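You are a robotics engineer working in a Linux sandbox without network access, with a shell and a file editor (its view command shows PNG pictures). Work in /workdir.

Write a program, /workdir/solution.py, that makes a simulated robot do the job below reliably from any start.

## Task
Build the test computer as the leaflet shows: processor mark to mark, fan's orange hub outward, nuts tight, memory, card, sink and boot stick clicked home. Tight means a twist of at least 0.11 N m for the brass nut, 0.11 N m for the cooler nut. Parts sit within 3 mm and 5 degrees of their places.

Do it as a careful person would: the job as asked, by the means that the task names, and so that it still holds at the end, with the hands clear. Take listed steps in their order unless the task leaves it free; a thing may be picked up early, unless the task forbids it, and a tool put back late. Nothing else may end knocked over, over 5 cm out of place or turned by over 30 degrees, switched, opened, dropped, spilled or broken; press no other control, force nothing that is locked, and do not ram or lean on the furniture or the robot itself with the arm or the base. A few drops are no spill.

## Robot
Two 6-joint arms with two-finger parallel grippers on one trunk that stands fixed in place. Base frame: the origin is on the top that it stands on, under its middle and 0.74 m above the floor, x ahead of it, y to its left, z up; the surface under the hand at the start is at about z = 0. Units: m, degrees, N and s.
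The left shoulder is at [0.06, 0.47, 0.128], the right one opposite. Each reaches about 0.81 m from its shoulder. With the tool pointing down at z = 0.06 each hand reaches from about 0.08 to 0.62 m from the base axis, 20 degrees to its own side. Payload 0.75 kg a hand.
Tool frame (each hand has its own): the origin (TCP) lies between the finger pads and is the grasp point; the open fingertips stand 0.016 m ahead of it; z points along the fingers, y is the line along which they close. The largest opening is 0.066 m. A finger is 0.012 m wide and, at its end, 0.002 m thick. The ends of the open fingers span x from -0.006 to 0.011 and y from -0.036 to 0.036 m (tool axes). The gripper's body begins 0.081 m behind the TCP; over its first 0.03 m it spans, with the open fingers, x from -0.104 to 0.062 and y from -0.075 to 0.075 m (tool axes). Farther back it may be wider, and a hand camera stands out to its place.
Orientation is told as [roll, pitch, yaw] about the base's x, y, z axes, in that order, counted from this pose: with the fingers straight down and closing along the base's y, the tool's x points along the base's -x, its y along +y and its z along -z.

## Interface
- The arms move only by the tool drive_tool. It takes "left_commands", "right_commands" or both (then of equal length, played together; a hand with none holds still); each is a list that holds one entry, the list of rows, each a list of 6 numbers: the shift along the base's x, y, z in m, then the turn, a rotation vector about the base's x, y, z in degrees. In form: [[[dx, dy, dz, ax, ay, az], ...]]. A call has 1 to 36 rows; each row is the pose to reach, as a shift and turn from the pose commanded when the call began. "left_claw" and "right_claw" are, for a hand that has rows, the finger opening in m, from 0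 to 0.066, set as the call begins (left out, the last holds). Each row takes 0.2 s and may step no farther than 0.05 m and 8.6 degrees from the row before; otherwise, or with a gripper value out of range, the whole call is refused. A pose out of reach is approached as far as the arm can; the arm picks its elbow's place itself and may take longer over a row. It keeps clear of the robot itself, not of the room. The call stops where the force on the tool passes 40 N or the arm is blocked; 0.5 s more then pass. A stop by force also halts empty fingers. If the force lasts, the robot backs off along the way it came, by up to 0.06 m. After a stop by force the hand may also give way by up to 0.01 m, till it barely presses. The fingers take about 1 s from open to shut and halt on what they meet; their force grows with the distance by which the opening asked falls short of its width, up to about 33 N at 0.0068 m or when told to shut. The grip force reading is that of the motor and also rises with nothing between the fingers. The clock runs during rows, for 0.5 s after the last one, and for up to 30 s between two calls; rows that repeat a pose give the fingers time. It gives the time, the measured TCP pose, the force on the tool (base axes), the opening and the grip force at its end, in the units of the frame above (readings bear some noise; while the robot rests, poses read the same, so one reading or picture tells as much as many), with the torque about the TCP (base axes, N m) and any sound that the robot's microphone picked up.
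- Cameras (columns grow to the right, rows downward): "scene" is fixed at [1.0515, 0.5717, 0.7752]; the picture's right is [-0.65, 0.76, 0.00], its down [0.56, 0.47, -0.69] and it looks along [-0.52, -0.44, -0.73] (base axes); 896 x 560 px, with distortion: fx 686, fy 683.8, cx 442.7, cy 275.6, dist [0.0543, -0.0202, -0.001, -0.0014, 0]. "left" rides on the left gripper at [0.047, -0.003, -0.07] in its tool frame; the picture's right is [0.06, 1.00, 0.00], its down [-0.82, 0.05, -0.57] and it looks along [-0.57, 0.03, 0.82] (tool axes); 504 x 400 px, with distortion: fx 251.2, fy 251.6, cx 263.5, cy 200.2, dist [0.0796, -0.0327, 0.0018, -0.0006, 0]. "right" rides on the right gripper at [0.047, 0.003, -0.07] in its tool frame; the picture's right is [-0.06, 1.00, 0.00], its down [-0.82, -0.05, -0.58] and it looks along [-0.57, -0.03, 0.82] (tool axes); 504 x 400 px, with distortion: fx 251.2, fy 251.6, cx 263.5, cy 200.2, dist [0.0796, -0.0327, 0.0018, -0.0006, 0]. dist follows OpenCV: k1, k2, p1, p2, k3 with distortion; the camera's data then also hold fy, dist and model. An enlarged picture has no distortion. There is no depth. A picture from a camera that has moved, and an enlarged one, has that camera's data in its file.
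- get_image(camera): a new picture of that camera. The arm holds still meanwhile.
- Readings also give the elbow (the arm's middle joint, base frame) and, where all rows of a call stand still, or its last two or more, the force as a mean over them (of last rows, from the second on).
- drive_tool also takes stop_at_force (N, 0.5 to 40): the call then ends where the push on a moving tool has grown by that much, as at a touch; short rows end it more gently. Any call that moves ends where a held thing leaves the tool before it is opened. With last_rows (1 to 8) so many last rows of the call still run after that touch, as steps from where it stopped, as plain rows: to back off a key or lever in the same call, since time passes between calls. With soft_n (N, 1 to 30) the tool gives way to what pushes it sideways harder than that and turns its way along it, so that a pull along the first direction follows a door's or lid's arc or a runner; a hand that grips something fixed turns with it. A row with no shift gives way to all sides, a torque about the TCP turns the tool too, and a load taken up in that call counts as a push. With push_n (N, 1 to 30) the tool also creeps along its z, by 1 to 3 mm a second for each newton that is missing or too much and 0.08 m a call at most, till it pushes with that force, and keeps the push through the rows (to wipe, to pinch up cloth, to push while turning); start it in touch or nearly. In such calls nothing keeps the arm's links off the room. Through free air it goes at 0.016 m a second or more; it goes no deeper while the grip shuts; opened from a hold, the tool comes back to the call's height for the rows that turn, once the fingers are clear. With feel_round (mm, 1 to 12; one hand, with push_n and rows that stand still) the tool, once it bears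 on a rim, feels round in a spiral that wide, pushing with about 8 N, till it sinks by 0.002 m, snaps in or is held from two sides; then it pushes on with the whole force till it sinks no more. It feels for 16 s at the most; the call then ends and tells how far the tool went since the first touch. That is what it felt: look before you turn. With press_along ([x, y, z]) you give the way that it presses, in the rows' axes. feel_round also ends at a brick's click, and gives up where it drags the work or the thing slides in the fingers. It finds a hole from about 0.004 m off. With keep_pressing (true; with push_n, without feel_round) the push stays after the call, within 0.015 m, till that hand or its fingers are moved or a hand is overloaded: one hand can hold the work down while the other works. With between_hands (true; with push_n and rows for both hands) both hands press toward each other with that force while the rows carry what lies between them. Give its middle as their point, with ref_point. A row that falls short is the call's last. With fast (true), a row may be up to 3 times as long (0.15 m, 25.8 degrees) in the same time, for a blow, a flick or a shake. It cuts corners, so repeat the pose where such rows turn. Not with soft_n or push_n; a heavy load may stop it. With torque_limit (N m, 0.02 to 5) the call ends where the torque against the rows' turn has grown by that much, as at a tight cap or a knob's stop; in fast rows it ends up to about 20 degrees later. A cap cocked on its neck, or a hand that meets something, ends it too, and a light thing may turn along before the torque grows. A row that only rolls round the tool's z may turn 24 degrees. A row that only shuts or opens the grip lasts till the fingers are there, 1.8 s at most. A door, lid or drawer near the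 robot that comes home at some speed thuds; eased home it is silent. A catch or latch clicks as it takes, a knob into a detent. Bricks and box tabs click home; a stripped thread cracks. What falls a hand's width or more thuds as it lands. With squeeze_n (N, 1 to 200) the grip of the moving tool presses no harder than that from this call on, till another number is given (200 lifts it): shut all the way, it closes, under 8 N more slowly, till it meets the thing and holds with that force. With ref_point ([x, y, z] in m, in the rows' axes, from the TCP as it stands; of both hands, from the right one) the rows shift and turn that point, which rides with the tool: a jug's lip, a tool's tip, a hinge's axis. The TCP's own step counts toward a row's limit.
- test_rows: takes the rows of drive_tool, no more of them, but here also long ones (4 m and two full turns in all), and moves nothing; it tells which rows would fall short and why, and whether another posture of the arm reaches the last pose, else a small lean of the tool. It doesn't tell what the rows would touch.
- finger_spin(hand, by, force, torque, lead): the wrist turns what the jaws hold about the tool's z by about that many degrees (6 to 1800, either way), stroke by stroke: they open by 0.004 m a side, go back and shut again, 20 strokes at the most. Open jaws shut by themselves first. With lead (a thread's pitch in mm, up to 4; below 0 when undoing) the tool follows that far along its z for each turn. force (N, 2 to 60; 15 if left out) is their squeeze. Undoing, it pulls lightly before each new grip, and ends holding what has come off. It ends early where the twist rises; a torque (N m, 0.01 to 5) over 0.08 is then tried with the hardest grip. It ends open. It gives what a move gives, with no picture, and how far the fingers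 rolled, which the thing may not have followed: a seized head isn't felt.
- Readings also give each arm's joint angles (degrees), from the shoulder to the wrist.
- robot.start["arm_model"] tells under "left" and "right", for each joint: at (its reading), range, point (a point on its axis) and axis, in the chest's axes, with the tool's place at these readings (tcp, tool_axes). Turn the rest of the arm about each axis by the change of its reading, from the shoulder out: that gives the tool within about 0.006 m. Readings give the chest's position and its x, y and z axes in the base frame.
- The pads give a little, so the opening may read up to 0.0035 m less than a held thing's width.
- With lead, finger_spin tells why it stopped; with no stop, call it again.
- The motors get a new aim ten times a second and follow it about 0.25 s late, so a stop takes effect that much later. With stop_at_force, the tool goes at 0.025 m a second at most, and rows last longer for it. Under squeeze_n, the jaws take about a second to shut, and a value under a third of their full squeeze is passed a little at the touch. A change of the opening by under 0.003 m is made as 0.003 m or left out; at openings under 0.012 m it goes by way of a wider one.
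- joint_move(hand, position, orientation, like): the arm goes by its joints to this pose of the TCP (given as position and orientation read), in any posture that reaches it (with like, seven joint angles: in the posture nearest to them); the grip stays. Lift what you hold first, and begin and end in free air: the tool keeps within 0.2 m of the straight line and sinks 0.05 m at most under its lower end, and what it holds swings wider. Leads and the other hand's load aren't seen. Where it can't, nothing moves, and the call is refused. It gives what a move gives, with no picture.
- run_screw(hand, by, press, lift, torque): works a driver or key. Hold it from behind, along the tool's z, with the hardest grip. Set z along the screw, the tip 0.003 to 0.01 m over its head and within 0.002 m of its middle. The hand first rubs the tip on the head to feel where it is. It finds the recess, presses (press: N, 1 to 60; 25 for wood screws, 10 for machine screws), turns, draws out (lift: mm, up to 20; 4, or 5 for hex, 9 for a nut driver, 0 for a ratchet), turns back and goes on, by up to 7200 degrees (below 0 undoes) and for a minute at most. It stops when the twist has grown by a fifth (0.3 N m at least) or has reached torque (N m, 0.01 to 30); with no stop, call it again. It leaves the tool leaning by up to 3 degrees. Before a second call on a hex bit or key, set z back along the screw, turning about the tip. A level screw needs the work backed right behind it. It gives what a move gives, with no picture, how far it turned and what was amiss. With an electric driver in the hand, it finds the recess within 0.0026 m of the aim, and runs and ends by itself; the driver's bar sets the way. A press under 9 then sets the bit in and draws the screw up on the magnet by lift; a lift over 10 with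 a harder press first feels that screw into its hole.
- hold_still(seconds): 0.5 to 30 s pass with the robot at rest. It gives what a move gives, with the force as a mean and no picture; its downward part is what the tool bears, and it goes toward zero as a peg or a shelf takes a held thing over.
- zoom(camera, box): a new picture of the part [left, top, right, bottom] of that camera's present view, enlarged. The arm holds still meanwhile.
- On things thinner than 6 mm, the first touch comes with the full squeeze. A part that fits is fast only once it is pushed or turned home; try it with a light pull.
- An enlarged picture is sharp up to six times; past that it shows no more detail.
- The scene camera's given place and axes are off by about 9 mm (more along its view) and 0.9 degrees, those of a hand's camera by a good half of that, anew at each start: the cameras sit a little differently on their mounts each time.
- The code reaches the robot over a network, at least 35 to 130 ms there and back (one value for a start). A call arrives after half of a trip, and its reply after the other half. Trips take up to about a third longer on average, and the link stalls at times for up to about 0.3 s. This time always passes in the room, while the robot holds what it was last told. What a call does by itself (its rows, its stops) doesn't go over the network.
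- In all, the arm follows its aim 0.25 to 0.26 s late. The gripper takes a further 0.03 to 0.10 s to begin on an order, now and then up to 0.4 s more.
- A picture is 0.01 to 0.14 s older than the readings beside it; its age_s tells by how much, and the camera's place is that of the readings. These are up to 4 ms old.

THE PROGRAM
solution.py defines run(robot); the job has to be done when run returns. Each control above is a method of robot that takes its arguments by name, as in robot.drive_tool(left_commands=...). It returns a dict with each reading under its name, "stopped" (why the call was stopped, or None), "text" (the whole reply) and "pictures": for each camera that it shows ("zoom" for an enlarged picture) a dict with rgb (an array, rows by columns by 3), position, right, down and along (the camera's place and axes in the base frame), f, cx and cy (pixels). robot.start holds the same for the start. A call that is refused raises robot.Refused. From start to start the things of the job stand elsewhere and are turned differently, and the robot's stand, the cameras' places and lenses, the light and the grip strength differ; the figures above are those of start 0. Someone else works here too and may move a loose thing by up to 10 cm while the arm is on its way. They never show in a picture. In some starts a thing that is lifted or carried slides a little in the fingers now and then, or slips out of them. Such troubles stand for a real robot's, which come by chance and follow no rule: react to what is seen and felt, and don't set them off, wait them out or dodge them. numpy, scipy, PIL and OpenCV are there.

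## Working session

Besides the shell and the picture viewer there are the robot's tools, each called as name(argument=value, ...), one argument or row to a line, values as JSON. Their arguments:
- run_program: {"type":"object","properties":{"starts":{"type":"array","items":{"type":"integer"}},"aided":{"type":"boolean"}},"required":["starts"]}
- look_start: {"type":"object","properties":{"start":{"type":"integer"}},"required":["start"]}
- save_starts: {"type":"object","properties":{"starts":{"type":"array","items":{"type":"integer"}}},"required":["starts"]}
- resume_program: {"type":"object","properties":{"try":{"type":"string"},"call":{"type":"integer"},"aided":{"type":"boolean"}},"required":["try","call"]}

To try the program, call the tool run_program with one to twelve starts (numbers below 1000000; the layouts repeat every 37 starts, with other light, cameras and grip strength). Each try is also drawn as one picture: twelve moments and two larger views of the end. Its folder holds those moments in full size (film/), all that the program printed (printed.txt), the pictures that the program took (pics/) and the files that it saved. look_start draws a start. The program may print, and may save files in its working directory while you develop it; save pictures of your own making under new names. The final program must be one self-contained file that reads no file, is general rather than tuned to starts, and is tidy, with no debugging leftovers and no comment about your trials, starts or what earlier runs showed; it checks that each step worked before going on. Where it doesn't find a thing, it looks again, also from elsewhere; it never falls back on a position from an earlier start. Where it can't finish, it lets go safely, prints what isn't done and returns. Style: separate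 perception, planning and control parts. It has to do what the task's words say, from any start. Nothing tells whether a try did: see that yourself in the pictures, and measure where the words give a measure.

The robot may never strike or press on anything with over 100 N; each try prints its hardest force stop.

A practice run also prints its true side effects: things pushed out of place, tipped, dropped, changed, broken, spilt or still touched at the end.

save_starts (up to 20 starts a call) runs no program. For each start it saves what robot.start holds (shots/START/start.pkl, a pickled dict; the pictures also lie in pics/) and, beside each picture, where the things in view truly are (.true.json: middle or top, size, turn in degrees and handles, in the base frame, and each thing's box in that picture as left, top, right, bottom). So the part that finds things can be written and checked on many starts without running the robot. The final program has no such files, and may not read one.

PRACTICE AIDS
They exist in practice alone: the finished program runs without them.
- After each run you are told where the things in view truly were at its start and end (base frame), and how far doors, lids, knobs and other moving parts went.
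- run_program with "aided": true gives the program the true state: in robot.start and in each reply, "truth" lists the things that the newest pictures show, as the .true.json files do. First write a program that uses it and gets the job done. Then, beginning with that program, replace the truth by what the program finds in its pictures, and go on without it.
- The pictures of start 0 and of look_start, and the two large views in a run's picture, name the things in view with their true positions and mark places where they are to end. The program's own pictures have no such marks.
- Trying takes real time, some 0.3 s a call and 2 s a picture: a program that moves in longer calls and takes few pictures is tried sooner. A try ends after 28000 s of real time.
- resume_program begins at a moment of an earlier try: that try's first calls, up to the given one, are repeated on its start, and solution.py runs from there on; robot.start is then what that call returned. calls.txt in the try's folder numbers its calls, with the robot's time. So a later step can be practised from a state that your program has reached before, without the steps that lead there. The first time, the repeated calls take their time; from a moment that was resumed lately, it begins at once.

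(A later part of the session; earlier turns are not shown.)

```bash
cd /workdir && cat src/e_estimate.py src/f_eyes.py src/h_control.py src/i_skills.py
```

```text
# ======================================================================================
# Perception: one joint estimate of where the arms, the cameras and the things truly are
# ======================================================================================


class Node:
    """A pose relative to a parent. Its error is a shift and a turn in its own axes."""

    def __init__(self, parent, local):
        self.parent, self.local, self.errors = parent, local, None

    @property
    def pose(self):
        return self.local if self.parent is None else self.parent.pose @ self.local

    def lineage(self):
        return [self] + (self.parent.lineage() if self.parent else [])

    def effect(self, centre):
        """The shift at centre and the turn that each of its six errors causes."""
        place = self.pose
        axes = place[:3, :3]
        return np.block([[axes, np.cross(axes.T, centre - place[:3, 3]).T], [np.zeros((3, 3)), axes]])

    def correct(self, step):
        self.local = self.local @ pose(rot(step[3:]), step[:3])


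class Linkage(Node):
    """An arm from the shoulder to the tool. Its errors are the offsets of the joints' readings."""

    def __init__(self, parent):
        super().__init__(parent, at())
        self.joints, self.offsets = np.zeros(6), np.zeros(6)

    def effect(self, centre):
        base = self.parent.pose
        return np.kron(np.eye(2), base[:3, :3]) @ self.posture.jacobian(carry(inverse(base), centre))

    def correct(self, step):
        self.offsets = self.offsets + step
        self.place(self.joints)

    def place(self, joints):
        self.joints, self.posture = joints, posture(joints + self.offsets)
        self.local = self.posture.tool


class Thing(Node):
    def __init__(self, name, shape, parent, local, kind=None):
        super().__init__(parent, local)
        self.name, self.shape, self.kind = name, shape, kind
        self.known, self.moved = True, False

    @property
    def body(self):
        return self.shape, self.pose

    @property
    def middle(self):
        return carry(self.pose, (self.shape.low + self.shape.high) / 2)


class Estimate:
    """A Kalman filter over the errors of a tree of nodes."""

    def __init__(self):
        self.nodes, self.covariance = [], np.zeros((0, 0))

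    def add(self, node, doubt):
        node.errors = slice(len(self.covariance), len(self.covariance) + 6)
        self.nodes.append(node)
        self.covariance = np.pad(self.covariance, (0, 6))
        self.loosen(node, doubt)
        return node

    def loosen(self, node, doubt):
        self.covariance[node.errors, node.errors] += doubt

    def fade(self, node, share):
        self.covariance[node.errors] *= share
        self.covariance[:, node.errors] *= share

    def attach(self, node, parent, local, doubt):
        node.parent, node.local = parent, local
        self.fade(node, 0)
        self.loosen(node, doubt)

    def rows(self, node, reference, centre):
        rows = np.zeros((6, len(self.covariance)))
        for sign, end in ((1, node), (-1, reference)):
            for link in end.lineage():
                rows[:, link.errors] += sign * link.effect(centre)
        return rows

    def doubt(self, node, reference, centre):
        """The covariance of one node's pose as seen from another."""
        rows = self.rows(node, reference, centre)
        return rows @ self.covariance @ rows.T + spread(0.02, 0.01)

    def update(self, node, reference, found):
        """Take in a fit of node that was made, under the present doubt, in pictures from reference."""
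        rows = self.rows(node, reference, found.centre)
        cross = self.covariance @ rows.T
        prior = rows @ cross + spread(0.02, 0.01)
        information = np.linalg.solve(np.eye(6) + found.information @ spread(0.1, 0.06), found.information)
        errors = cross @ np.linalg.solve(prior, found.step)
        self.covariance -= cross @ np.linalg.solve(np.eye(6) + information @ prior, information) @ cross.T
        self.covariance = (self.covariance + self.covariance.T) / 2
        for each in self.nodes:
            each.correct(errors[each.errors])


def restated(doubt, axes, centre=np.zeros(3)):
    """A covariance about centre and along axes, both given in a node's frame, as one of the node's errors."""
    change = np.block([[axes, np.cross(axes.T, -centre).T], [np.zeros((3, 3)), axes]])
    return change @ doubt @ change.T


class Arm:
    """What is believed about one arm, its hand and its camera."""
    WOBBLE = spread(0.7, 0.15)

    def __init__(self, name, estimate, stand, start):
        self.name, self.estimate, self.side = name, estimate, SIDES[name]
        self.nominal = shift(SHOULDER * [1, self.side, 1])
        self.shoulder = estimate.add(Node(stand, self.nominal), spread((3, 3, 1.5), (0.2, 0.2, 0.1)))
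        self.linkage = estimate.add(Linkage(self.shoulder), np.diag(np.radians([1.2, 0.5, 0.6, 3, 1.3, 2.7]) ** 2))
        self.tool = estimate.add(Node(self.linkage, at()), self.WOBBLE)
        mount = inverse(read_tool(start, name)) @ camera_pose(start["pictures"][name])
        self.camera = estimate.add(Node(self.tool, mount), spread((4, 4, 6.5), 0.4))
        self.opening = WIDEST
        self.read(start)

    @property
    def joints(self):
        return self.linkage.joints

    def read(self, reply):
        """Take in new readings. What the joint offsets don't explain changes as the arm moves."""
        joints = read_joints(reply, self.name)
        travel = np.linalg.norm(joints - self.joints)
        if travel > 0.01 * DEG:
            share = np.exp(-travel / (40 * DEG))
            self.estimate.fade(self.tool, share)
            self.estimate.loosen(self.tool, (1 - share ** 2) * self.WOBBLE + spread(0.1, 0.03))
            self.tool.local = between(at(), self.tool.local, share)
        self.linkage.place(joints)
        self.opening = reply[self.name + "_opening"]

    def joints_for(self, tools):
        """The joint readings at which the tool truly has these poses, and the arm's stretch there."""
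        joints, stretch = solve(inverse(self.shoulder.pose) @ tools @ inverse(self.tool.local))
        return joints - self.linkage.offsets, stretch

    def links_at(self, joints):
        base = self.shoulder.pose
        upper, fore, tool = posture(joints + self.linkage.offsets).links
        return base @ upper, base @ fore, base @ tool @ self.tool.local

    def bodies(self, joints=None):
        *links, tool = self.links_at(self.joints if joints is None else joints)
        return hand_bodies(tool, self.opening) + list(zip(LINKS, links))


class World:
    """The arms, the scene camera and the kit. The trays' place on the table is the frame of reference."""
    RESTING = spread((0.5, 0.5, 0.15), (0.4, 0.4, 0.7))

    def __init__(self, start):
        self.estimate = estimate = Estimate()
        self.table = estimate.add(Thing("trays", trays(), None, at()), spread(0, 0))
        self.stand = estimate.add(Node(self.table, at(-470)), spread((70, 70, 3), (0.2, 0.2, 2)))
        self.scene = estimate.add(Node(self.stand, camera_pose(start["pictures"]["scene"])), spread(9, 0.7))
        self.arms = {name: Arm(name, estimate, self.stand, start) for name in SIDES}
        self.things = [self.table]
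        self.leaflet = self._add("leaflet", leaflet(), at())
        self.frame = self._add("frame", frame(), at(), doubt=spread((1, 1, 0.1), (0.05, 0.05, 0.4)))
        self.board = self._part("main board", BOARD, at(67, -320, 19.6))
        self.brass_nuts = [self._part("brass nut", BRASS_NUT, at(x, y, 4)) for x, y in ((145, 222), (145, 259), (-72, 279))]
        self.cooler_nuts = [self._part("cooler nut", COOLER_NUT, at(145, y, 4)) for y in (333, 370)]
        self.coin = self._part("coin cell", COIN, at(147, 412, 4))
        self.sink = self._part("chipset sink", SINK, at(90, 300, 4))
        self.processor = self._part("processor", PROCESSOR, at(83, 235, 12))
        self.contact_frame = self._part("contact frame", CONTACT_FRAME, at(7, 240, 12))
        self.cooler = self._part("tower cooler", COOLER, at(-90, 375, 4))
        self.fan = self._part("fan", FAN, at(-90, 235, 4))
        self.memory = [self._part("memory stick", MEMORY, at(45, y, 4) @ pose(rot(X * -1.85 * DEG))) for y in (380, 418)]
        self.card = self._part("video card", CARD, at(-113, -340, 4))
        self.boot_stick = self._part("boot stick", BOOT_STICK, at(90, 348, 4))
        self.drives = [self._part("slim drive", DRIVE, at(10, y, 4)) for y in (300, 340)]

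    def _add(self, name, shape, place, kind=None, doubt=RESTING):
        self.things.append(self.estimate.add(Thing(name, shape, self.table, place, kind), doubt))
        return self.things[-1]

    def _part(self, name, kind, place):
        return self._add(name, kind.shape, place, kind)

    def other(self, arm):
        return next(each for each in self.arms.values() if each is not arm)

    def holder(self, part):
        return next((arm for arm in self.arms.values() if part.parent is arm.tool), None)

    def family(self, root):
        """A node's things: itself and all that rides on it."""
        return [thing for thing in self.things if thing.known and root in thing.lineage()]

    def bodies(self, without=()):
        return [thing.body for thing in self.things if thing.known and thing not in without]


@dataclass(eq=False)
class Seat:
    """Where a part is to end, relative to the thing that takes it."""
    base: Thing
    local: np.ndarray

    @property
    def pose(self):
        return self.base.pose @ self.local
# ======================================================================================
# Perception: taking pictures and finding the things in them
# ======================================================================================


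class Eyes:
    """Takes pictures and lets them correct the estimate."""

    def __init__(self, robot, world):
        self.robot, self.world, self.estimate = robot, world, world.estimate
        self.plain = {name: View(picture) for name, picture in robot.start["pictures"].items()}

    def view(self, name, points=None, closest=6.0):
        """A picture from the scene camera or a hand's, enlarged on some points if they are given."""
        camera = self.world.scene if name == "scene" else self.world.arms[name].camera
        plain = self.plain[name]
        size, middle = plain.size, plain.size / 2
        if points is not None:
            plain.pose = camera.pose
            pixels = plain.project(points)[0]
            size = plain.size * np.clip(1.1 * (np.ptp(pixels, axis=0) / plain.size).max(), 1 / closest, 1)
            middle = np.clip((pixels.min(axis=0) + pixels.max(axis=0)) / 2, size / 2, plain.size - size / 2)
        box = np.round(np.r_[middle - size / 2, middle + size / 2]).astype(int).tolist()
        return View(self.robot.zoom(camera=name, box=box)["pictures"]["zoom"], camera)

    def occluders(self, view, things):
        bodies = self.world.bodies(things)
        for arm in self.world.arms.values():
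            own = view.camera is arm.camera
            bodies += hand_bodies(arm.tool.pose, arm.opening)[:4] if own else arm.bodies()
        return bodies

    def match(self, view, root, things, effort=1):
        view.pose = view.camera.pose
        trace = tracer(view, [thing.body for thing in things], self.occluders(view, things))
        points = trace(at(), 8, 100).points
        centre = points.mean(axis=0) if len(points) else root.pose[:3, 3]
        return fit(view, trace, centre, self.estimate.doubt(root, view.camera, centre), effort)

    def measure(self, view, root, things=None, slack=None, effort=1, least=0.45):
        """Fit things that hang together with root, which may have moved by slack. Tells whether they were seen."""
        things = self.world.family(root) if things is None else things
        if slack is not None:
            self.estimate.loosen(root, slack)
        found = self.match(view, root, things, effort)
        seen = found.count >= 25 and found.support >= least and found.surprise < 7
        note("measure", view, root, things, found, seen)
        if seen:
            self.estimate.update(root, view.camera, found)
        elif slack is not None:
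            self.estimate.loosen(root, -slack)
        view.pose = view.camera.pose
        return seen

    def measure_fingers(self, view, arm, effort=1):
        """Learn where the camera sits on the hand from the fingers in its picture."""
        view.pose, centre = arm.camera.pose, arm.tool.pose[:3, 3]
        found = fit(view, finger_tracer(view, arm.tool.pose, arm.opening), centre,
                    self.estimate.doubt(arm.tool, arm.camera, centre), effort)
        note("fingers", view, arm.tool, [], found, found.support > 0.6)
        if found.support > 0.6:
            found.information /= 4
            self.estimate.update(arm.tool, arm.camera, found)
        return found.support > 0.6

    def fixtures(self, without=()):
        """The trays and what stands untouched in their holders."""
        world = self.world
        loose = world.brass_nuts + world.cooler_nuts + [world.leaflet] + list(without)
        return [world.table] + [thing for thing in world.things[1:]
                                if thing.known and thing.parent is world.table and thing not in loose and not thing.moved]

    def surroundings(self, base, part):
        """The things that give a part's place its bearings, and the node that carries them all."""
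        if base is self.world.table:
            return base, self.fixtures([part])
        root = self.world.board if self.world.board in base.lineage() else self.world.frame
        return root, [thing for thing in self.world.family(root) if thing is not part]

    def inspect(self, camera, part, base, slack=None, places=(), effort=1):
        """One picture of a part, of other places for it and of what is round them. Tells what of it was seen."""
        corners = np.concatenate([carry(place, part.shape.corners) for place in (part.pose, *places)])
        view = self.view(camera, np.concatenate([corners + 0.025 * way for way in (X, -X, Y, -Y)]))
        placed = base is not None and self.measure(view, *self.surroundings(base, part))
        return placed, self.measure(view, part, slack=slack, effort=effort)
# ======================================================================================
# Control: moving the soft, sticky joints to where they are wanted
# ======================================================================================

SAG = np.radians([0, -0.115, -0.115, -0.8, -0.7, 0])
DEAD_BAND = np.radians([0.28, 0.33, 0.52, 0.15, 0.13, 0.3])
DEAD_BAND_PER_LOAD = np.radians([0, 0.035, 0, 0, 0, 0])
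SCATTER = np.radians([0.1, 0.11, 0.13, 0.14, 0.14, 0.15])
STIFFNESS = np.array([100, 310, 350, 70, 80, 14])
JOINT_SETS = np.array(list(product((False, True), repeat=6)))
MOST_ROWS, LONGEST_ROW, WIDEST_TURN = 36, 0.049, 8.4 * DEG


class Hand:
    """Drives one arm. It aims each joint past its goal by the joint's sag and friction, which it learns as it goes."""

    def __init__(self, robot, world, arm):
        self.robot, self.world, self.arm, self.name = robot, world, arm, arm.name
        self.learnt = np.zeros((6, 2))
        self.unsure = np.tile(np.diag(np.radians([0.15, 0.1]) ** 2), (6, 1, 1))
        self.reply, self.claw = robot.start, WIDEST
        self._lose_track()

    @property
    def tool(self):
        return self.arm.tool.pose

    @property
    def force(self):
        return self.world.stand.pose[:3, :3] @ self.reply[self.name + "_force"]

    @property
    def torque(self):
        return self.world.stand.pose[:3, :3] @ self.reply[self.name + "_torque"]

    def lead(self, joints, heading):
        """How far the motors must aim past the joints to keep them there, or to move them on in the heading."""
        load = posture(joints).gravity()
        return SAG * load + self.learnt[:, 0] + heading * (DEAD_BAND + DEAD_BAND_PER_LOAD * np.abs(load) + self.learnt[:, 1])

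    def _learn(self, aim, heading, drift):
        self.unsure += np.diag([drift, 0.02 * DEG]) ** 2
        miss = aim - self.arm.joints - self.lead(self.arm.joints, heading)
        for joint in np.flatnonzero((heading != 0) & (np.abs(miss) < 1.2 * DEG)):
            row = np.array([1, heading[joint]])
            cross = self.unsure[joint] @ row
            gain = cross / (row @ cross + SCATTER[joint] ** 2)
            self.learnt[joint] += gain * miss[joint]
            self.unsure[joint] -= np.outer(gain, cross)

    def _pose_for(self, aim):
        return self.arm.nominal @ posture(aim).tool

    def _lose_track(self):
        """After a call that moved the commanded pose by itself, guess it from the readings."""
        self.command, self.exact = self._pose_for(self.arm.joints + self.lead(self.arm.joints, 0)), False

    def call(self, name, **arguments):
        self.reply = getattr(self.robot, name)(**arguments)
        for arm in self.world.arms.values():
            arm.read(self.reply)
        return self.reply

    def regain_track(self):
        """In free air, set the commanded pose outright."""
        command = self._pose_for(self.arm.joints + self.lead(self.arm.joints, 0))
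        angles = Rotation.from_matrix(command[:3, :3] @ DOWN).as_euler("xyz", degrees=True)
        try:
            reply = self.call("joint_move", hand=self.name, position=command[:3, 3].tolist(), orientation=angles.tolist())
        except self.robot.Refused:
            return
        self.command, self.exact = command, not reply["stopped"]

    def play(self, commands, claw=None, **options):
        """Run through commanded poses, a row for each. Tells whether all of them were run."""
        rows = [self.command]
        for command in commands:
            start = rows[-1]
            move, turn = difference(start, command)
            count = int(max(np.linalg.norm(move) / LONGEST_ROW, np.linalg.norm(turn) / WIDEST_TURN)) + 1
            rows += [between(start, command, (index + 1) / count) for index in range(count)]
        if claw is not None:
            options[self.name + "_claw"] = self.claw = float(np.clip(claw, 0, WIDEST))
        for first in range(1, len(rows), MOST_ROWS):
            batch = rows[first:first + MOST_ROWS]
            steps = [np.r_[move, turn / DEG].tolist() for move, turn in (difference(self.command, row) for row in batch)]
            reply = self.call("drive_tool", **{self.name + "_commands": [steps]}, **options)
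            self.command = batch[-1]
            if reply["stopped"] or "out of reach" in reply["text"]:
                self._lose_track()
                return False
        return True

    def follow(self, waypoints, claw=None, longest=44 * MM, shortest=8 * MM, free=True, wait=0, **options):
        """Go along a path in joint space that begins where the arm is."""
        expected, commands = self.arm.joints, [self.command] * wait
        for joints in paced([self.arm.joints] + list(waypoints), longest, shortest)[0]:
            heading = np.sign(joints - expected) * (np.abs(joints - expected) > 0.06 * DEG)
            expected = np.where(heading != 0, joints, expected)
            aim = expected + self.lead(expected, heading)
            commands.append(self._pose_for(aim))
        done = self.play(commands, claw, **options)
        if done and free:
            self._learn(aim, heading, 0.1 * DEG)
        return done

    def slide(self, target, claw=None, **options):
        """Move the tool along a straight line."""
        return self.follow(line(self.arm, self.tool, target), claw, **options)

    def travel(self, target, claw=None):
        """Bring the tool to a pose by a free way."""
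        for _ in range(3):
            router = Router(self.world, self.arm, max(self.arm.opening, claw or 0))
            waypoints, shortfall = router.way(self.arm.joints, self.arm.joints_for(target)[0])
            if shortfall > router.MARGIN:
                raise Trouble(f"no free way for the {self.name} arm")
            if self.follow(waypoints[1:], claw):
                if not self.exact:
                    self.regain_track()
                return
            self.check_load()
        raise Trouble(f"the {self.name} arm is blocked")

    def check_load(self):
        pass

    def miss(self, target, focus):
        """The shift at focus and the turn that are left to the target."""
        change = target @ inverse(self.tool)
        return np.r_[carry(change, focus) - focus, rotvec(change)]

    def nudge(self, target, focus, weights, push=None, rows=1, free=True):
        """A small step toward the target with as few joints as will do, since each joint that moves adds scatter.
        With push, a force at focus, the motors lean on as far as it takes to exert it there."""
        effect = self.arm.linkage.effect(focus)
        weighted, wanted = effect * weights[:, None], self.miss(target, focus) * weights
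        columns = weighted[None] * JOINT_SETS[:, None]
        steps = np.linalg.solve(columns.transpose(0, 2, 1) @ columns + (0.02 ** 2) * np.eye(6),
                                (wanted @ columns)[..., None])[..., 0]
        costs = ((steps @ weighted.T - wanted) ** 2).sum(axis=1) + JOINT_SETS @ ((weighted * SCATTER) ** 2).sum(axis=0) / 2
        step = steps[costs[1:].argmin() + 1]
        strain = np.zeros(6) if push is None else effect[:3].T @ push / STIFFNESS
        heading = np.sign(step + strain) * ((step != 0) | (np.abs(strain) > 0.3 * DEG))
        aim = self.arm.joints + step + strain + self.lead(self.arm.joints + step, heading)
        end = self._pose_for(aim)
        done = self.play([between(self.command, end, (index + 1) / rows) for index in range(rows)])
        if done and free and push is None:
            self._learn(aim, heading, 0.04 * DEG)
        return done

    def settle(self, target, focus, weights, tolerance, tries=6):
        """Nudge until the readings show the tool near enough to the target; tells the miss that is left."""
        for attempt in range(tries + 1):
            left = np.linalg.norm(self.miss(target, focus) * weights)
            if left < tolerance * (1 + 0.12 * attempt) or attempt == tries:
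                return left
            self.nudge(target, focus, weights)

    def set_claw(self, opening, **options):
        self.play([self.command], opening, **options)
# ======================================================================================
# Control: taking, setting in, pressing and screwing
# ======================================================================================

GRIPPED = spread((0.7, 0.4, 0.7), (1.2, 2.0, 1.2))
SLIPPED = spread((0.4, 0.1, 0.4), (0.3, 1.0, 0.3))
JOSTLED = spread((0.5, 0.5, 0.05), (0.02, 0.02, 0.2))


def weights_for(kind, height=1.0):
    """How much the shifts and turns of a part's foot matter as it is set in."""
    half = (kind.shape.high - kind.shape.low) / 2
    return np.array([1, 1, height, 0.02, 0.02, 0.008 if len(kind.alike) > 4 else half[:2].max()])


class Skills:
    def __init__(self, robot, world, eyes):
        self.world, self.eyes, self.estimate = world, eyes, world.estimate
        self.hands = {arm: Hand(robot, world, arm) for arm in world.arms.values()}

    def in_hand(self, part, doubt):
        """A covariance given at the pads and in the tool's axes, as one of a held part's errors."""
        tool = inverse(part.local)
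        return restated(doubt, tool[:3, :3], carry(tool, PAD))

    def grip(self, hand, part, stance):
        """Shut the fingers on a part. They centre it and square it."""
        hand.set_claw(0)
        note("grip", part.name, round(hand.arm.opening / MM, 1), stance.width / MM, hand.reply[hand.name + "_grip_force"])
        if not -5 * MM < hand.arm.opening - stance.width < 2 * MM:
            raise Trouble(f"the fingers missed the {part.name}")
        off = inverse(hand.tool) @ part.pose @ stance.grasp
        step = np.r_[carry(off, PAD) - PAD, rotvec(off)] * [1, 0, 1, 0, 1, 0]
        local = motion(step, PAD) @ inverse(stance.grasp)
        self.estimate.attach(part, hand.arm.tool, local, spread(0, 0))
        self.estimate.loosen(part, self.in_hand(part, GRIPPED))
        part.moved = True

    def pick(self, part, stance):
        hand = self.hands[stance.arm]
        top = carry(part.pose, part.shape.corners)[:, 2].max()
        rise = min(max(top - carry(stance.tool, PAD)[2], 0), 0.025) + 0.016
        hand.travel(raised(rise)(stance.tool), opened(stance.width, TAKING))
        if not self.eyes.inspect(hand.name, part, part.parent, self.world.RESTING)[1]:
            raise Trouble(f"the {part.name} isn't where it was")
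        target = part.pose @ stance.grasp
        hand.slide(raised(2 * MM)(target))
        left = hand.settle(target, carry(target, PAD), np.array([1, 1, 1, 0.02, 0.02, 0.02]), 0.7 * MM, 4)
        note("at grasp", left / MM, hand.force)
        self.grip(hand, part, stance)
        hand.slide(raised(0.035)(hand.tool))
        note("lifted", hand.force, hand.torque, hand.arm.opening / MM)
        if not self.eyes.inspect(hand.name, part, None, effort=2)[1]:
            raise Trouble(f"the {part.name} isn't in the hand as it should be")

    def height(self, part, seat):
        return part.pose[2, 3] - seat.pose[2, 3]

    def tool_over(self, part, seat, height, offset=np.zeros(3)):
        return shift(Z * height + offset) @ seat.pose @ inverse(part.local)

    def sight(self, hand, part, seat):
        """Look from the hand and from the scene camera how a held part stands to its seat."""
        self.estimate.loosen(self.world.frame, JOSTLED)
        self.estimate.loosen(part, self.in_hand(part, SLIPPED))
        seen = np.array([self.eyes.inspect(camera, part, seat.base, places=[seat.pose]) for camera in (hand.name, "scene")])
        note("sight", seen.ravel(), np.round(np.r_[difference(seat.pose, part.pose)] / np.repeat([MM, DEG], 3), 2))
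        return seen.any(axis=0).all()

    def set_in(self, hand, part, seat):
        kind = part.kind
        entry = kind.depth * MM
        hand.travel(self.tool_over(part, seat, entry + 14 * MM))
        self.sight(hand, part, seat)
        hand.slide(self.tool_over(part, seat, entry + 3 * MM))
        self.sight(hand, part, seat)
        for attempt in range(4):
            focus = seat.pose[:3, 3] + Z * entry
            left = hand.settle(self.tool_over(part, seat, entry + 1.5 * MM), focus, weights_for(kind, 0.4), 0.4 * MM)
            for aim in (2, 6):
                hand.nudge(self.tool_over(part, seat, entry - 1.5 * MM), focus, weights_for(kind, 0.6), -Z * aim, free=False)
                note("enter", round(left / MM, 2), aim, np.round(np.r_[difference(seat.pose, part.pose)] / np.repeat([MM, DEG], 3), 2), hand.force)
            if self.height(part, seat) < entry - 1.2 * MM:
                break
            hand.slide(self.tool_over(part, seat, entry + 3 * MM))
            self.sight(hand, part, seat)
        bottom = kind.let_go * MM
        if self.height(part, seat) > bottom + 4 * MM:
            hand.slide(self.tool_over(part, seat, bottom + 2 * MM), free=False, longest=8 * MM, shortest=4 * MM)
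        for push in (3, 8):
            hand.nudge(self.tool_over(part, seat, bottom), part.pose[:3, 3], weights_for(kind), -Z * push, free=False)
            note("seat", push, np.round(np.r_[difference(seat.pose, part.pose)] / np.repeat([MM, DEG], 3), 2), hand.force)
        self.sight(hand, part, seat)

    def release(self, hand, part, base, width):
        hand.nudge(hand.tool, hand.tool[:3, 3], np.array([1, 1, 1, 0.05, 0.05, 0.05]), free=False)
        hand.set_claw(opened(width, LEAVING))
        self.estimate.attach(part, base, inverse(base.pose) @ part.pose, spread(1, 1.5))
        hand.slide(raised(0.03)(hand.tool))
```

```bash
cd /workdir && cat src/g_planning.py dev/feas.py dev/src.py
```

```text
# ======================================================================================
# Planning: which hand takes a part how, and by which way the arm goes
# ======================================================================================

USABLE_STRETCH = 0.597
TAKING, LEAVING = 4 * MM, 2.5 * MM
BOARD_SPOTS = ((-55, 25), (-55, -5), (-55, 55), (60, -12), (60, 12), (-10, -66))
PLATE_SPOTS = ((-25, 125), (-70, 135))


class Trouble(Exception):
    """A step didn't work out."""


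def posture_cost(arm, tools):
    """How awkward tool poses are for an arm; infinite where it can't take them."""
    joints, stretch = arm.joints_for(tools)
    cost = 0.09 / np.maximum(FULL_STRETCH + 0.005 - stretch, 0.001) + 0.5 * (joints[..., 3] / (90 * DEG)) ** 2
    cost += (np.maximum(38 * DEG - joints[..., 4], 0) / (12 * DEG)) ** 2 + 0.3 * (joints[..., 5] / (150 * DEG)) ** 4
    return np.where((stretch < USABLE_STRETCH) & ((joints > JOINT_LOW) & (joints < JOINT_HIGH)).all(axis=-1), cost, np.inf)


def lean_cost(tools):
    """Hands and cameras that look straight down work best."""
    sight = 0.82 * tools[..., 2, 2] - 0.57 * tools[..., 2, 0]
    lean, slant = (np.arccos(np.clip(-cosine, -1, 1)) for cosine in (tools[..., 2, 2], sight))
    return (lean / (30 * DEG)) ** 2 + 0.5 * (slant / (60 * DEG)) ** 2


def closeness_cost(bodies, obstacles, least, ample):
    free = gap(skin(bodies), obstacles, ample)
    return np.inf if free < least else 2 * ((ample - free) / (ample - least)) ** 2


def hand_cost(tool, opening, obstacles):
    """How cramped a hand is among obstacles; infinite where it touches one."""
    bodies = hand_bodies(tool, opening)
    cost = closeness_cost(bodies[2:], obstacles, 2 * MM, 12 * MM)
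    return cost if cost == np.inf else cost + 0.5 * closeness_cost(bodies[:2], obstacles, 0.3 * MM, 2.5 * MM)


@dataclass
class Stance:
    """An arm with a grasp on a part that stands at a place."""
    arm: Arm
    grasp: np.ndarray
    width: float
    place: np.ndarray
    cost: float

    @property
    def tool(self):
        return self.place @ self.grasp


def pivot_cost(kind, places, tools):
    """How hard a part's weight tries to swing it about the line between the pads."""
    lever = places[..., :3, :3] @ kind.middle + places[..., :3, 3] - tools[..., :3, :3] @ PAD - tools[..., :3, 3]
    return (kind.weight * (np.cross(lever, Z) * tools[..., :3, 1]).sum(axis=-1) / 0.03) ** 2


class Access:
    """What each of some grasps costs one arm, at the best of some places of the part and through moves from there."""

    def __init__(self, arm, kind, grasps, places, moves, obstacles, margin):
        self.arm, self.kind, self.grasps, self.places = arm, kind, grasps, np.array(places)
        self.obstacles, self.margin, self.known = obstacles, margin, {}
        self.tools = np.array([[move(place) @ grasps.tools for move in moves] for place in places])
        self.rough = posture_cost(arm, self.tools).max(axis=1) + lean_cost(self.tools[:, 0])
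        self.rough += pivot_cost(kind, self.places[:, None], self.tools[:, 0]) + grasps.costs / 2

    @property
    def least(self):
        return self.rough.min(axis=0)

    def only(self, place):
        result = copy(self)
        result.places, result.tools, result.rough = (each[[place]] for each in (self.places, self.tools, self.rough))
        return result

    def crowding(self, place, index):
        tools = self.tools[place, :, index]
        key = fingerprint(tools[0])
            opening = opened(self.grasps.widths[index], self.margin)
            cost = 0.0 if self.grasps.free(index, self.kind.shape) else np.inf
            for tool in tools:
                cost = cost if cost == np.inf else max(cost, hand_cost(tool, opening, self.obstacles))
            if cost < np.inf:
                links = self.arm.links_at(self.arm.joints_for(tools[0])[0])
                cost += closeness_cost(list(zip(LINKS, links)), self.obstacles[1:], 10 * MM, 30 * MM)
            self.known[key] = cost

    def stance(self, index):
        best, cost = 0, np.inf
        for place in np.argsort(self.rough[:, index]):
            if self.rough[place, index] >= cost:
                break
            total = self.rough[place, index] + self.crowding(place, index)
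            if total < cost:
                best, cost = place, total
        return Stance(self.arm, self.grasps.tools[index], self.grasps.widths[index], self.places[best], cost)


@dataclass
class Route:
    """A part's way to its seat: stances for taking and leaving it in turn. Hands may meet in the air."""
    stances: list
    extra: float = 0.0
    in_air: bool = False

    @property
    def cost(self):
        return sum(stance.cost for stance in self.stances) + self.extra


NO_ROUTE = Route([], 80.0)


def cheaper(*routes):
    return min(routes, key=lambda route: route.cost)


def direct_route(take, leave, best):
    """One grasp that serves at both ends, if that beats the best route so far."""
    first = take.least
    bounds = first + leave.least
    for index in np.argsort(bounds)[:300]:
        if bounds[index] >= best.cost:
            break
        end = leave.stance(index)
        if end.cost + first[index] < best.cost:
            best = cheaper(best, Route([take.stance(index), end]))
    return best


def set_down_route(take, drop, lift, leave, best, extra=3.0):
    """The part is set down at one of the places that drop and lift share, and taken anew."""
    second = (lift.rough + leave.least).min(axis=1)
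    bounds = (take.least + drop.rough).min(axis=1) + second + extra
    for place in np.argsort(bounds)[:30]:
        if bounds[place] >= best.cost - 0.3:
            break
        there = direct_route(take, drop.only(place), Route([], best.cost - second[place] - extra))
        if there.stances:
            onward = direct_route(lift.only(place), leave, Route([], best.cost - there.cost - extra))
            if onward.stances:
                best = Route(there.stances + onward.stances, extra)
    return best


def backed(tool, distance):
    return tool @ shift(-Z * distance)


def clash_cost(shape, giving, taking):
    """How close two hands come to each other as one takes a part over and the other draws back."""
    cost = 0.0
    for backs in ((0, 0), (0, 0.018), (0.018, 0), (0, 0.04), (0.04, 0)):
        first, second = (hand_bodies(backed(stance.grasp, back), opened(stance.width, margin))
                         for stance, back, margin in zip((giving, taking), backs, (LEAVING, TAKING)))
        if gap(skin(first + second, 2), [(shape, at())], MM) < MM:
            return np.inf
        cost = max(cost, closeness_cost(first[2:], second, 7 * MM, 20 * MM) + closeness_cost(first[:2], second, 3 * MM, 10 * MM))
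        if cost == np.inf:
            break
    return cost


def meeting(world, kind, giving, taking, obstacles):
    """Stances of the two hands at the best place in the air for passing a part."""
    across = unit(giving.grasp[:3, 2] - taking.grasp[:3, 2])
    middle = (giving.grasp[:3, 3] + taking.grasp[:3, 3]) / 2
    ahead = -Y * giving.arm.side
    lined = Rotation.align_vectors([ahead], [across])[0].as_matrix()
    turns = [rot(Z * yaw * DEG) @ rot(X * tip * DEG) @ rot(ahead * roll * DEG) @ lined
             for yaw, tip, roll in product((-20, 0, 20), (-25, 0, 25), range(0, 360, 20))]
    spots = list(product((0.34, 0.42), (-0.08, 0, 0.08), (0.23, 0.29)))
    places = world.stand.pose @ np.array([shift(spot) @ pose(turn) @ shift(-middle) for spot in spots for turn in turns])
    costs = np.zeros((2, len(places)))
    for cost, stance in zip(costs, (giving, taking)):
        tools = places @ stance.grasp
        cost += np.maximum(posture_cost(stance.arm, tools), posture_cost(stance.arm, backed(tools, 0.05)))
        cost += 0.05 * lean_cost(tools) + pivot_cost(kind, places, tools)
    for index in np.argsort(costs.sum(axis=0))[:25]:
        if costs[:, index].sum() == np.inf:
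            break
        pair = [Stance(stance.arm, stance.grasp, stance.width, places[index], cost)
                for stance, cost in zip((giving, taking), costs[:, index])]
        left, right = (stance.arm.bodies(stance.arm.joints_for(stance.tool)[0]) for stance in pair)
        moving = skin(left + right + [(kind.shape, places[index])], 3)
        if min(gap(moving, obstacles, 0.03), gap(skin(left[-2:], 2), right, 0.03), gap(skin(right[-2:], 2), left, 0.03)) >= 0.03:
            return pair
    return None


def air_route(world, take, leave, best, extra=3.0):
    """The part passes from one hand to the other in the air."""
    def apart(point):
        ends = [access.grasps.tools[:, :3] @ np.r_[point, 1] for access in (take, leave)]
        return np.linalg.norm(ends[0][:, None] - ends[1][None], axis=2)

    palms = apart(-0.1 * Z)
    extras = np.where((palms > 0.1) & (apart(PAD) > 0.009), extra + (np.maximum(0.16 - palms, 0) / 0.03) ** 2, np.inf)
    bounds = take.least[:, None] + leave.least[None] + extras + 3
    giving, taking, effort = cache(take.stance), cache(leave.stance), 0
    for first, second in zip(*np.unravel_index(np.argsort(bounds, axis=None)[:20000], bounds.shape)):
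        if bounds[first, second] >= best.cost - 0.5 or effort > (400 if best.stances else 1500):
            break
        route = Route([giving(first), taking(second)], extras[first, second], True)
        if route.cost + 3 < best.cost - 0.5:
            route.extra += clash_cost(take.kind.shape, *route.stances)
            effort += 1
        if route.cost + 3 < best.cost - 0.5:
            pair = meeting(world, take.kind, *route.stances, leave.obstacles)
            effort += 15
            if pair:
                route.stances[1:1] = pair
                best = cheaper(best, route)
    return best


def parking_places(world, part, obstacles):
    """Free places on the board and on the frame's plate where a part may stand for a while."""
    bases = [world.frame.pose @ at(x, y, 12) for x, y in PLATE_SPOTS]
    if world.board.parent is world.frame:
        bases += [world.board.pose @ at(x, y) for x, y in BOARD_SPOTS]
    places = [base @ turn for base in bases for turn in turns(12)]
    points = part.shape.skin[::len(part.shape.skin) // 500 + 1]
    return [place for place in places if gap(carry(place, points) + 2.5 * MM * Z, obstacles, 2.4 * MM) >= 2.4 * MM]


def plan_route(world, part, seat):
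    """The easiest way to bring a part from where it lies, or from the hand that has it, to its seat."""
    kind, obstacles, holder = part.kind, world.bodies(world.family(part)), world.holder(part)
    places = [seat.pose @ turn for turn in kind.alike]
    moves = [raised(kind.let_go * MM), raised((kind.depth + 10) * MM)]
    lifting = [raised(0), raised(0.03)]
    leaves = {arm: Access(arm, kind, kind.grasps, places, moves, obstacles, LEAVING) for arm in world.arms.values()}
    if holder:
        held = Grasps(inverse(part.local)[None], np.array([holder.opening + MM]), np.zeros(1), {0: True})
        takes = {holder: Access(holder, kind, held, [part.pose], lifting[:1], [], 0)}
        takes[holder].rough[:] = 0
        best = direct_route(takes[holder], Access(holder, kind, held, places, moves, obstacles, LEAVING), NO_ROUTE)
    else:
        takes = {arm: Access(arm, kind, kind.grasps, [part.pose], lifting, obstacles, TAKING) for arm in leaves}
        best = NO_ROUTE
        for arm, take in takes.items():
            best = direct_route(take, leaves[arm], best)
    pairs = sorted(product(takes.values(), leaves.values()), key=lambda pair: pair[0].least.min() + pair[1].least.min())
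    parking = cache(lambda: parking_places(world, part, obstacles) if kind.stands else [])
    for take, leave in pairs:
        if take.least.min() + leave.least.min() + 7 < best.cost and parking():
            drop = Access(take.arm, kind, take.grasps, parking(), lifting[:1], obstacles, LEAVING)
            lift = Access(leave.arm, kind, leave.grasps, parking(), lifting[:1], obstacles, TAKING)
            best = set_down_route(take, drop, lift, leave, best)
        if take.arm is not leave.arm and take.least.min() + leave.least.min() + 9 < best.cost:
            best = air_route(world, take, leave, best, 6.0 if kind.stands else 3.0)
    if not best.stances:
        raise Trouble(f"no way to bring the {part.name} to its place")
    return best


def plan_stroke(world, nut, seat):
    """The best long clockwise stroke about a seated nut: the stance where it starts, and its angle."""
    step, count = 7.5, 48
    every, obstacles = nut.kind.grasps, world.bodies([nut])
    chosen = every.tools[:, 1, 1] > 0.999
    grasps = Grasps(every.tools[chosen], every.widths[chosen], every.costs[chosen])
    places = [seat.pose @ at(yaw=-step * index) for index in range(count)]
    runs = (np.arange(count)[:, None] + np.arange(count - 4)) % count

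    def best_run(costs, jumps):
        worst = np.maximum.accumulate(np.maximum(costs[runs[:, 1:]], costs[:, None]) + jumps[runs[:, :-1]], axis=1)
        scores = worst + 330 / (step * np.arange(1, count - 4))
        first, length = np.unravel_index(scores.argmin(), scores.shape)
        return scores.min(), first, step * (length + 1) * DEG

    options = []
    for arm in world.arms.values():
        access = Access(arm, nut.kind, grasps, places, [raised(0)], obstacles, LEAVING)
        joints = arm.joints_for(access.tools[:, 0])[0]
        jumps = np.where(np.abs(np.roll(joints, -1, axis=0) - joints).max(axis=2) > 25 * DEG, np.inf, 0)
        options += [(best_run(access.rough[:, index], jumps[:, index])[0], access, index, jumps[:, index])
                    for index in range(len(grasps.tools))]
    best, angle = Stance(None, None, 0, None, np.inf), 0
    for bound, access, index, jumps in sorted(options, key=lambda option: option[0]):
        if bound >= best.cost:
            break
        costs = [cost + access.crowding(place, index) if cost < best.cost else np.inf
                 for place, cost in enumerate(access.rough[:, index])]
        score, first, length = best_run(np.array(costs), jumps)
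        if score < best.cost:
            best, angle = Stance(access.arm, grasps.tools[index], grasps.widths[index], places[first], score), length
    if best.arm is None:
        raise Trouble(f"no room to turn the {nut.name}")
    return best, angle


def raised(height):
    return lambda place: shift(Z * height) @ place


def line(arm, start, end, step=15 * MM):
    """Joint angles along a straight line of the tool, without its start."""
    move, turn = difference(start, end)
    count = int(max(np.linalg.norm(move) / step, np.linalg.norm(turn) / (5 * DEG))) + 1
    tools = np.array([between(start, end, (index + 1) / count) for index in range(count)])
    return list(np.clip(arm.joints_for(tools)[0], JOINT_LOW - 4 * DEG, JOINT_HIGH + 4 * DEG))


def stride(start, end):
    """A length for the way between two sets of joint angles, in which turns of the tool count too."""
    move, turn = difference(posture(start).tool, posture(end).tool)
    return max(np.linalg.norm(move), 0.32 * np.linalg.norm(turn), 0.2 * np.abs(end - start).max())


def paced(waypoints, longest, shortest):
    """Points along a path in joint space, closer together near its ends, with their distance from the nearer end."""
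    fine = [waypoints[0]]
    for start, end in zip(waypoints, waypoints[1:]):
        count = int(np.abs(end - start).max() / (8 * DEG)) + 1
        fine += [start + (end - start) * (index + 1) / count for index in range(count)]
    marks = np.cumsum([0] + [stride(start, end) + 1e-9 for start, end in zip(fine, fine[1:])])
    spots = [0.0]
    while spots[-1] < marks[-1]:
        spots.append(spots[-1] + min(longest, shortest + 0.6 * spots[-1], shortest + 0.4 * (marks[-1] - spots[-1])))
    spots = np.array(spots[1:]) * marks[-1] / spots[-1]
    return np.array([np.interp(spots, marks, column) for column in np.transpose(fine)]).T, np.minimum(spots, marks[-1] - spots)


class Router:
    """Finds a way for one arm and its load past the things and the other arm."""
    MARGIN = 14 * MM

    def __init__(self, world, arm, opening):
        load = world.family(arm.tool)
        self.arm = arm
        self.obstacles = world.bodies(load) + world.other(arm).bodies()
        carried = [(thing.shape, inverse(arm.tool.pose) @ thing.pose) for thing in load]
        self.points = np.concatenate([skin(hand_bodies(at(), opening), 3)] + [
            carry(place, shape.skin[::len(shape.skin) // 700 + 1]) for shape, place in carried])

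    def room(self, joints):
        *links, tool = self.arm.links_at(joints)
        return min(gap(carry(tool, self.points), self.obstacles, self.MARGIN),
                   gap(skin(zip(LINKS, links), 4), self.obstacles[1:], self.MARGIN))

    def shortfall(self, waypoints, least, enough):
        """By how much the path comes too close to something; near its ends it may be as close as they are."""
        worst = 0.0
        for joints, distance in zip(*paced(waypoints, 22 * MM, 8 * MM)):
            worst = max(worst, min(self.MARGIN - MM, least - 1.5 * MM + 0.08 * distance) - self.room(joints))
            if worst > enough:
                break
        return worst

    def ways(self, start, end):
        arm = self.arm
        first, last = arm.links_at(start)[2], arm.links_at(end)[2]
        yield [start, end]
        for height in (0.09, 0.14, 0.19, 0.25, 0.32, 0.39):
            up, over = (shift(Z * max(height - tool[2, 3], 0)) @ tool for tool in (first, last))
            rise, fall = line(arm, first, up, 0.03), line(arm, over, last, 0.03)[:-1] + [end]
            top = line(arm, over, over)
            yield [start] + rise + top + fall
            if height > 0.2:
                middle = np.r_[(start[0] + end[0]) / 2, arm.joints_for(rest_pose(arm, 0.45, height))[0][1:]]
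                yield [start] + rise + [middle] + top + fall

    def way(self, start, end):
        """The first of some ever higher ways that is free, or else the least cramped, and its shortfall."""
        least = min(self.room(start), self.room(end))
        best, worst = None, np.inf
        for waypoints in self.ways(start, end):
            shortfall = self.shortfall(waypoints, least, worst if worst < np.inf else 0.02)
            if shortfall < worst:
                best, worst = waypoints, shortfall
            if worst == 0:
                break
        return best, worst


def rest_pose(arm, reach=0.22, height=0.27):
    """The hand in front of its shoulder, out of the other's way and out of the scene camera's sight lines."""
    return arm.shoulder.pose @ pose(rot(Y * -12 * DEG) @ DOWN, [reach, 0.03 * arm.side, height - SHOULDER[2]])


def lookout(world, arm, point, distance, bearing=None):
    """A tool pose from which the arm's camera sees a point past the fingers, if need be from a given side; or None."""
    sight = unit(arm.camera.local[:3, :3] @ [0, -0.33, 1])
    tools, costs = [], []
    for heading, slant, roll in product(np.arange(-180, 180, 30), (0, 20, 40), np.arange(-180, 180, 30)):
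        along = rot(Z * heading * DEG) @ rot(Y * -slant * DEG) @ -Z
        turn = np.cross(sight, along)
        axes = rot(along * roll * DEG) @ rot(unit(turn) * np.arccos(sight @ along))
        tools.append(pose(axes, point - distance * along - axes @ arm.camera.local[:3, 3]))
        costs.append((slant / 40) ** 2 if bearing is None else 12 * np.sum((along - bearing) ** 2))
    tools = np.array(tools)
    costs = np.array(costs) + posture_cost(arm, tools) + 0.3 * lean_cost(tools)
    costs += np.abs(arm.joints_for(tools)[0] - arm.joints).max(axis=1) / (120 * DEG)
    router = Router(world, arm, WIDEST)
    for index in np.argsort(costs)[:40]:
        if costs[index] < np.inf and router.room(arm.joints_for(tools[index])[0]) >= router.MARGIN:
            return tools[index]
    return None
from src import *
def steps(w):
    F,B=w.frame,w.board
    return [('board',w.board,Seat(F,at(0,-42,25.6))),('nutA',w.brass_nuts[0],Seat(B,at(-80,-100,0))),('nutB',w.brass_nuts[1],Seat(B,at(82,100,0))),
     ('coin',w.coin,Seat(B,at(83,-5,2))),('sink',w.sink,Seat(B,at(79,45,1.15))),('cpu',w.processor,Seat(B,at(20,0,2.8))),('cf',w.contact_frame,Seat(B,at(20,0,0))),
     ('cooler',w.cooler,Seat(B,at(20,0,7.4))),('cn+',w.cooler_nuts[0],Seat(w.cooler,at(0,52,11))),('cn-',w.cooler_nuts[1],Seat(w.cooler,at(0,-52,11))),
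     ('fan',w.fan,Seat(w.cooler,at(0,-33,27))),('mem2',w.memory[0],Seat(B,at(21,-86.2,1.5))),('mem0',w.memory[1],Seat(B,at(21,-104.2,1.5))),('card',w.card,Seat(B,at(-80,20,2))),
     ('nutP',w.brass_nuts[2],Seat(F,at(-66,89,140))),('boot',w.boot_stick,Seat(B,at(83,-45.5,2))),('dr1',w.drives[0],Seat(F,at(55,115,14))),('dr2',w.drives[1],Seat(F,at(55,145,14)))]
def lean(s): return np.degrees(np.arccos(-s.tool[2,2]))
def table(fx,fy,sx,sy,only=None):
    w=World(start(0)); w.stand.local=at(-fx,-fy); w.frame.local=at(sx,sy); out=[]; t=time.time(); total=0
    for name,th,seat in steps(w):
        if not only or name in only:
            t1=time.time()
            try:
                r=plan_route(w,th,seat); total+=r.cost
                o=f'{name}:{"".join(s.arm.name[0] for s in r.stances[::2])}{"^" if r.in_air else ""}{r.cost:.0f}/{r.stances[-1].cost:.0f}@{lean(r.stances[-1]):.0f}'
            except Trouble: o=name+':NONE'; total+=80
            if 'nut' in th.name:
                try: s,a=plan_stroke(w,th,seat); o+=f'[{s.arm.name[0]}{a/DEG:.0f}@{lean(s):.0f} {s.cost:.0f}]'; total+=s.cost
                except Trouble: o+='[NONE]'; total+=80
            out.append(o+(f'({time.time()-t1:.0f}s)' if time.time()-t1>4 else ''))
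        th.parent,th.local=seat.base,seat.local
    print(f'{fx} {fy} {sx} {sy} total {total:.0f} {time.time()-t:.0f}s:',' '.join(out),flush=True)
if __name__=='__main__':
    for a in sys.argv[1:]: table(*map(int,a.split(',')))
import glob,os,sys,time,pickle,json
for f in sorted(glob.glob('/workdir/src/*.py')): exec(compile(open(f).read(),f,'exec'))
from lib import load_pic, save
np.set_printoptions(precision=2,suppress=True,linewidth=190)
def start(n): return pickle.load(open(f'/workdir/shots/{n}/start.pkl','rb'))
def tile(ims,cols):
    h=max(i.shape[0] for i in ims); w=max(i.shape[1] for i in ims); rows=-(-len(ims)//cols)
    out=np.zeros((h*rows,w*cols,3),np.uint8)
    for k,i in enumerate(ims): out[k//cols*h:k//cols*h+i.shape[0],k%cols*w:k%cols*w+i.shape[1]]=i
    return out
def draw(v,bodies,others=[],col=(255,0,255),im=None,spacing=5):
    im=v.rgb.copy() if im is None else im
    o=outline(v,bodies,others,spacing,limit=20000)
    for p in v.project(o.points)[0]: cv2.circle(im,(int(round(p[0]*16)),int(round(p[1]*16))),8,col,-1,cv2.LINE_AA,4)
    return im
def wire(v,bodies,col=(0,255,0),im=None):
    im=v.rgb.copy() if im is None else im
    for sh,T in bodies:
        for s in sh.solids:
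            p,d=v.project(carry(T,s.corners*MM))
            if d.min()>.01: cv2.polylines(im,[cv2.convexHull((p*16).astype(np.int32))],True,col,1,cv2.LINE_AA,4)
    return im
NOTED=[]; EYES=[None]; OUT=[sys.stdout]; REC=[None]
def log(*a): print(*([f'[{REC[0].n} {REC[0].t:.0f}]'] if REC[0] else []),*[np.round(x,2) if isinstance(x,(float,np.floating)) else x for x in a],file=OUT[0],flush=True)
def note(kind,*a):
    """dev log: writes a line and, for fits, keeps an overlay"""
    if kind in('measure','fingers'):
        v,root,things,F,seen=a; cam=getattr(v.camera,'label','?'); k=len(NOTED); NOTED.append(1)
        log(f'   #{k} {cam} {getattr(root,"name","fingers")}: {"ok" if seen else "NO"} s={F.support:.2f} n={F.count} z={F.surprise:.1f}',np.round(F.step[:3]/MM,1),np.round(F.step[3:]/DEG,1))
        if things and REC[0]:
            keep=v.pose; v.pose=inverse(F.change)@keep
            im=draw(v,[t.body for t in things],[(s,inverse(F.change)@T) for s,T in EYES[0].occluders(v,things)],spacing=6); v.pose=keep
            cv2.imwrite(f'ov/{k:03d}.jpg',im[...,::-1],[1,85])
    else: log(kind,*a)
class Rec:
    def __init__(s,robot):
        s.r=robot; s.start=robot.start; s.Refused=robot.Refused; s.n=0; s.t=robot.start['t']; REC[0]=s; OUT[0]=open('log.txt','w'); os.makedirs('ov',exist_ok=True)
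        s.f=open('log.pkl','wb'); pickle.dump(('start',{},robot.start),s.f); s.snap=None
    def __getattr__(s,n):
        def f(**k):
            S=s.snap() if s.snap and n=='zoom' else None
            r=getattr(s.r,n)(**k); s.n+=1; s.t=r.get('t',s.t); rr=dict(r); rr['pictures']={c:{**p,'rgb':cv2.imencode('.jpg',p['rgb'],[1,95])[1]} for c,p in (r.get('pictures') or {}).items()}; rr['snap']=S
            pickle.dump((n,k,rr),s.f); s.f.flush()
            if r.get('stopped'): log('   STOPPED',r['stopped'])
            extra=[l for l in r['text'].split('\n') if not l.startswith(('t:','left_','right_','chest','left joints','right joints'))]
            if extra and n not in('zoom','get_image'): log('   TEXT',' | '.join(extra)[:300])
            return r
        return f
def loadlog(run,decode=True):
    L=[]
    with open(f'/workdir/runs/{run}/log.pkl','rb') as f:
        try:
            while 1: L.append(pickle.load(f))
        except EOFError: pass
    if len(L)==1: L=L[0]
    for n,k,r in L[1:]:
        for p in r['pictures'].values():
            if decode: p['rgb']=cv2.imdecode(p['rgb'],1)
    return L
def ovs(run,ks,cols=3,name='ov'):
    ims=[cv2.imread(f'/workdir/runs/{run}/ov/{k:03d}.jpg')[...,::-1] for k in ks]
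    ims=[np.ascontiguousarray(i[:,130:-130] if i.shape[1]>600 else cv2.resize(i,(636,500),interpolation=cv2.INTER_CUBIC)) for i in ims]
    for i,k in zip(ims,ks): cv2.putText(i,str(k),(5,20),0,.7,(255,255,0),2)
    save(tile(ims,cols),name)
def label(w,eyes):
    w.scene.label='scene'; EYES[0]=eyes
    for h,a in w.arms.items(): a.camera.label=h
def dump(w,hands,name='state.pkl'):
    """picklable snapshot of the estimate"""
    idx={id(n):i for i,n in enumerate(w.estimate.nodes)}
    S=dict(cov=w.estimate.covariance.copy(),nodes=[{k:(idx.get(id(v)) if k=='parent' else v) for k,v in vars(n).items() if k in('parent','local','joints','offsets','known','moved')} for n in w.estimate.nodes],
           hands={x.name:{k:v for k,v in vars(x).items() if k in('learnt','unsure','claw','command','exact')} for x in hands.values()},open={h:a.opening for h,a in w.arms.items()})
    if name: pickle.dump(S,open(name,'wb'))
    return pickle.loads(pickle.dumps(S))
def restore(w,hands,S):
    w.estimate.covariance=S['cov'].copy()
    for n,d in zip(w.estimate.nodes,S['nodes']):
        for k,v in d.items(): setattr(n,k,(None if v is None else w.estimate.nodes[v]) if k=='parent' else v)
        if 'joints' in d: n.place(n.joints)
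    for x in hands.values(): vars(x).update(S['hands'][x.name])
    for h,a in w.arms.items(): a.opening=S['open'][h]

def from_truth(w,n):
    """dev only: put scattered parts where the saved truth has them"""
    T=json.load(open(f'/workdir/shots/{n%37}/pics/000_scene.true.json'))['things']; F=next(t for t in T if t['name']=='test frame')
    lay=inverse(at(F['centre'][0]*1e3,F['centre'][1]*1e3,0,F['yaw']-90))
    for nm,parts in(('cooler fan',[w.fan]),('tower cooler',[w.cooler]),('chipset sink',[w.sink]),('brass nut',w.brass_nuts),('cooler nut',w.cooler_nuts)):
        for t,p in zip([t for t in T if t['name']==nm],parts):
            P=lay@at(t['centre'][0]*1e3,t['centre'][1]*1e3,t['foot_top_z'][0]*1e3,0 if 'nut' in nm else t['yaw']-90)
            if np.linalg.norm(P[:2,3]-p.local[:2,3])>.008 and nm!='tower cooler' or np.linalg.norm(P[:2,3]-p.local[:2,3])>.02: p.local=P; p.moved=True; w.estimate.loosen(p,spread((1.5,1.5,.3),(.3,.3,1)))
def begin(robot):
    """dev: wrap the robot, locate and calibrate"""
    robot=Rec(robot); n=int(os.getcwd().split('start')[-1])
    w=World(robot.start); eyes=Eyes(robot,w); label(w,eyes); K=Skills(robot,w,eyes); robot.snap=lambda:dump(w,K.hands,None)
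    P=robot.start['pictures']; from_truth(w,n)
    eyes.measure(View(P['scene'],w.scene),w.table,eyes.fixtures(),effort=4)
    for h,a in w.arms.items(): eyes.measure_fingers(View(P[h],a.camera),a,2)
    for a,x in K.hands.items(): x.travel(rest_pose(a))
    for ys in ((-480,-150),(150,520)):
        v=eyes.view('scene',box((-290,200),ys,(0,60),None).corners*MM); eyes.measure(v,w.table,eyes.fixtures())
    for a,x in K.hands.items():
        for p,d in (((30,320,0),.3),((60,200,0),.22)):
            x.travel(lookout(w,a,np.array(p)*[1,a.side,1]*MM,d)); v=eyes.view(a.name); eyes.measure_fingers(v,a); eyes.measure(v,w.table,eyes.fixtures(),effort=3)
        x.travel(rest_pose(a))
    return robot,n,w,eyes,K
def dd(a,b): return np.round(np.r_[difference(a,b)]/np.repeat([MM,DEG],3),1)
```

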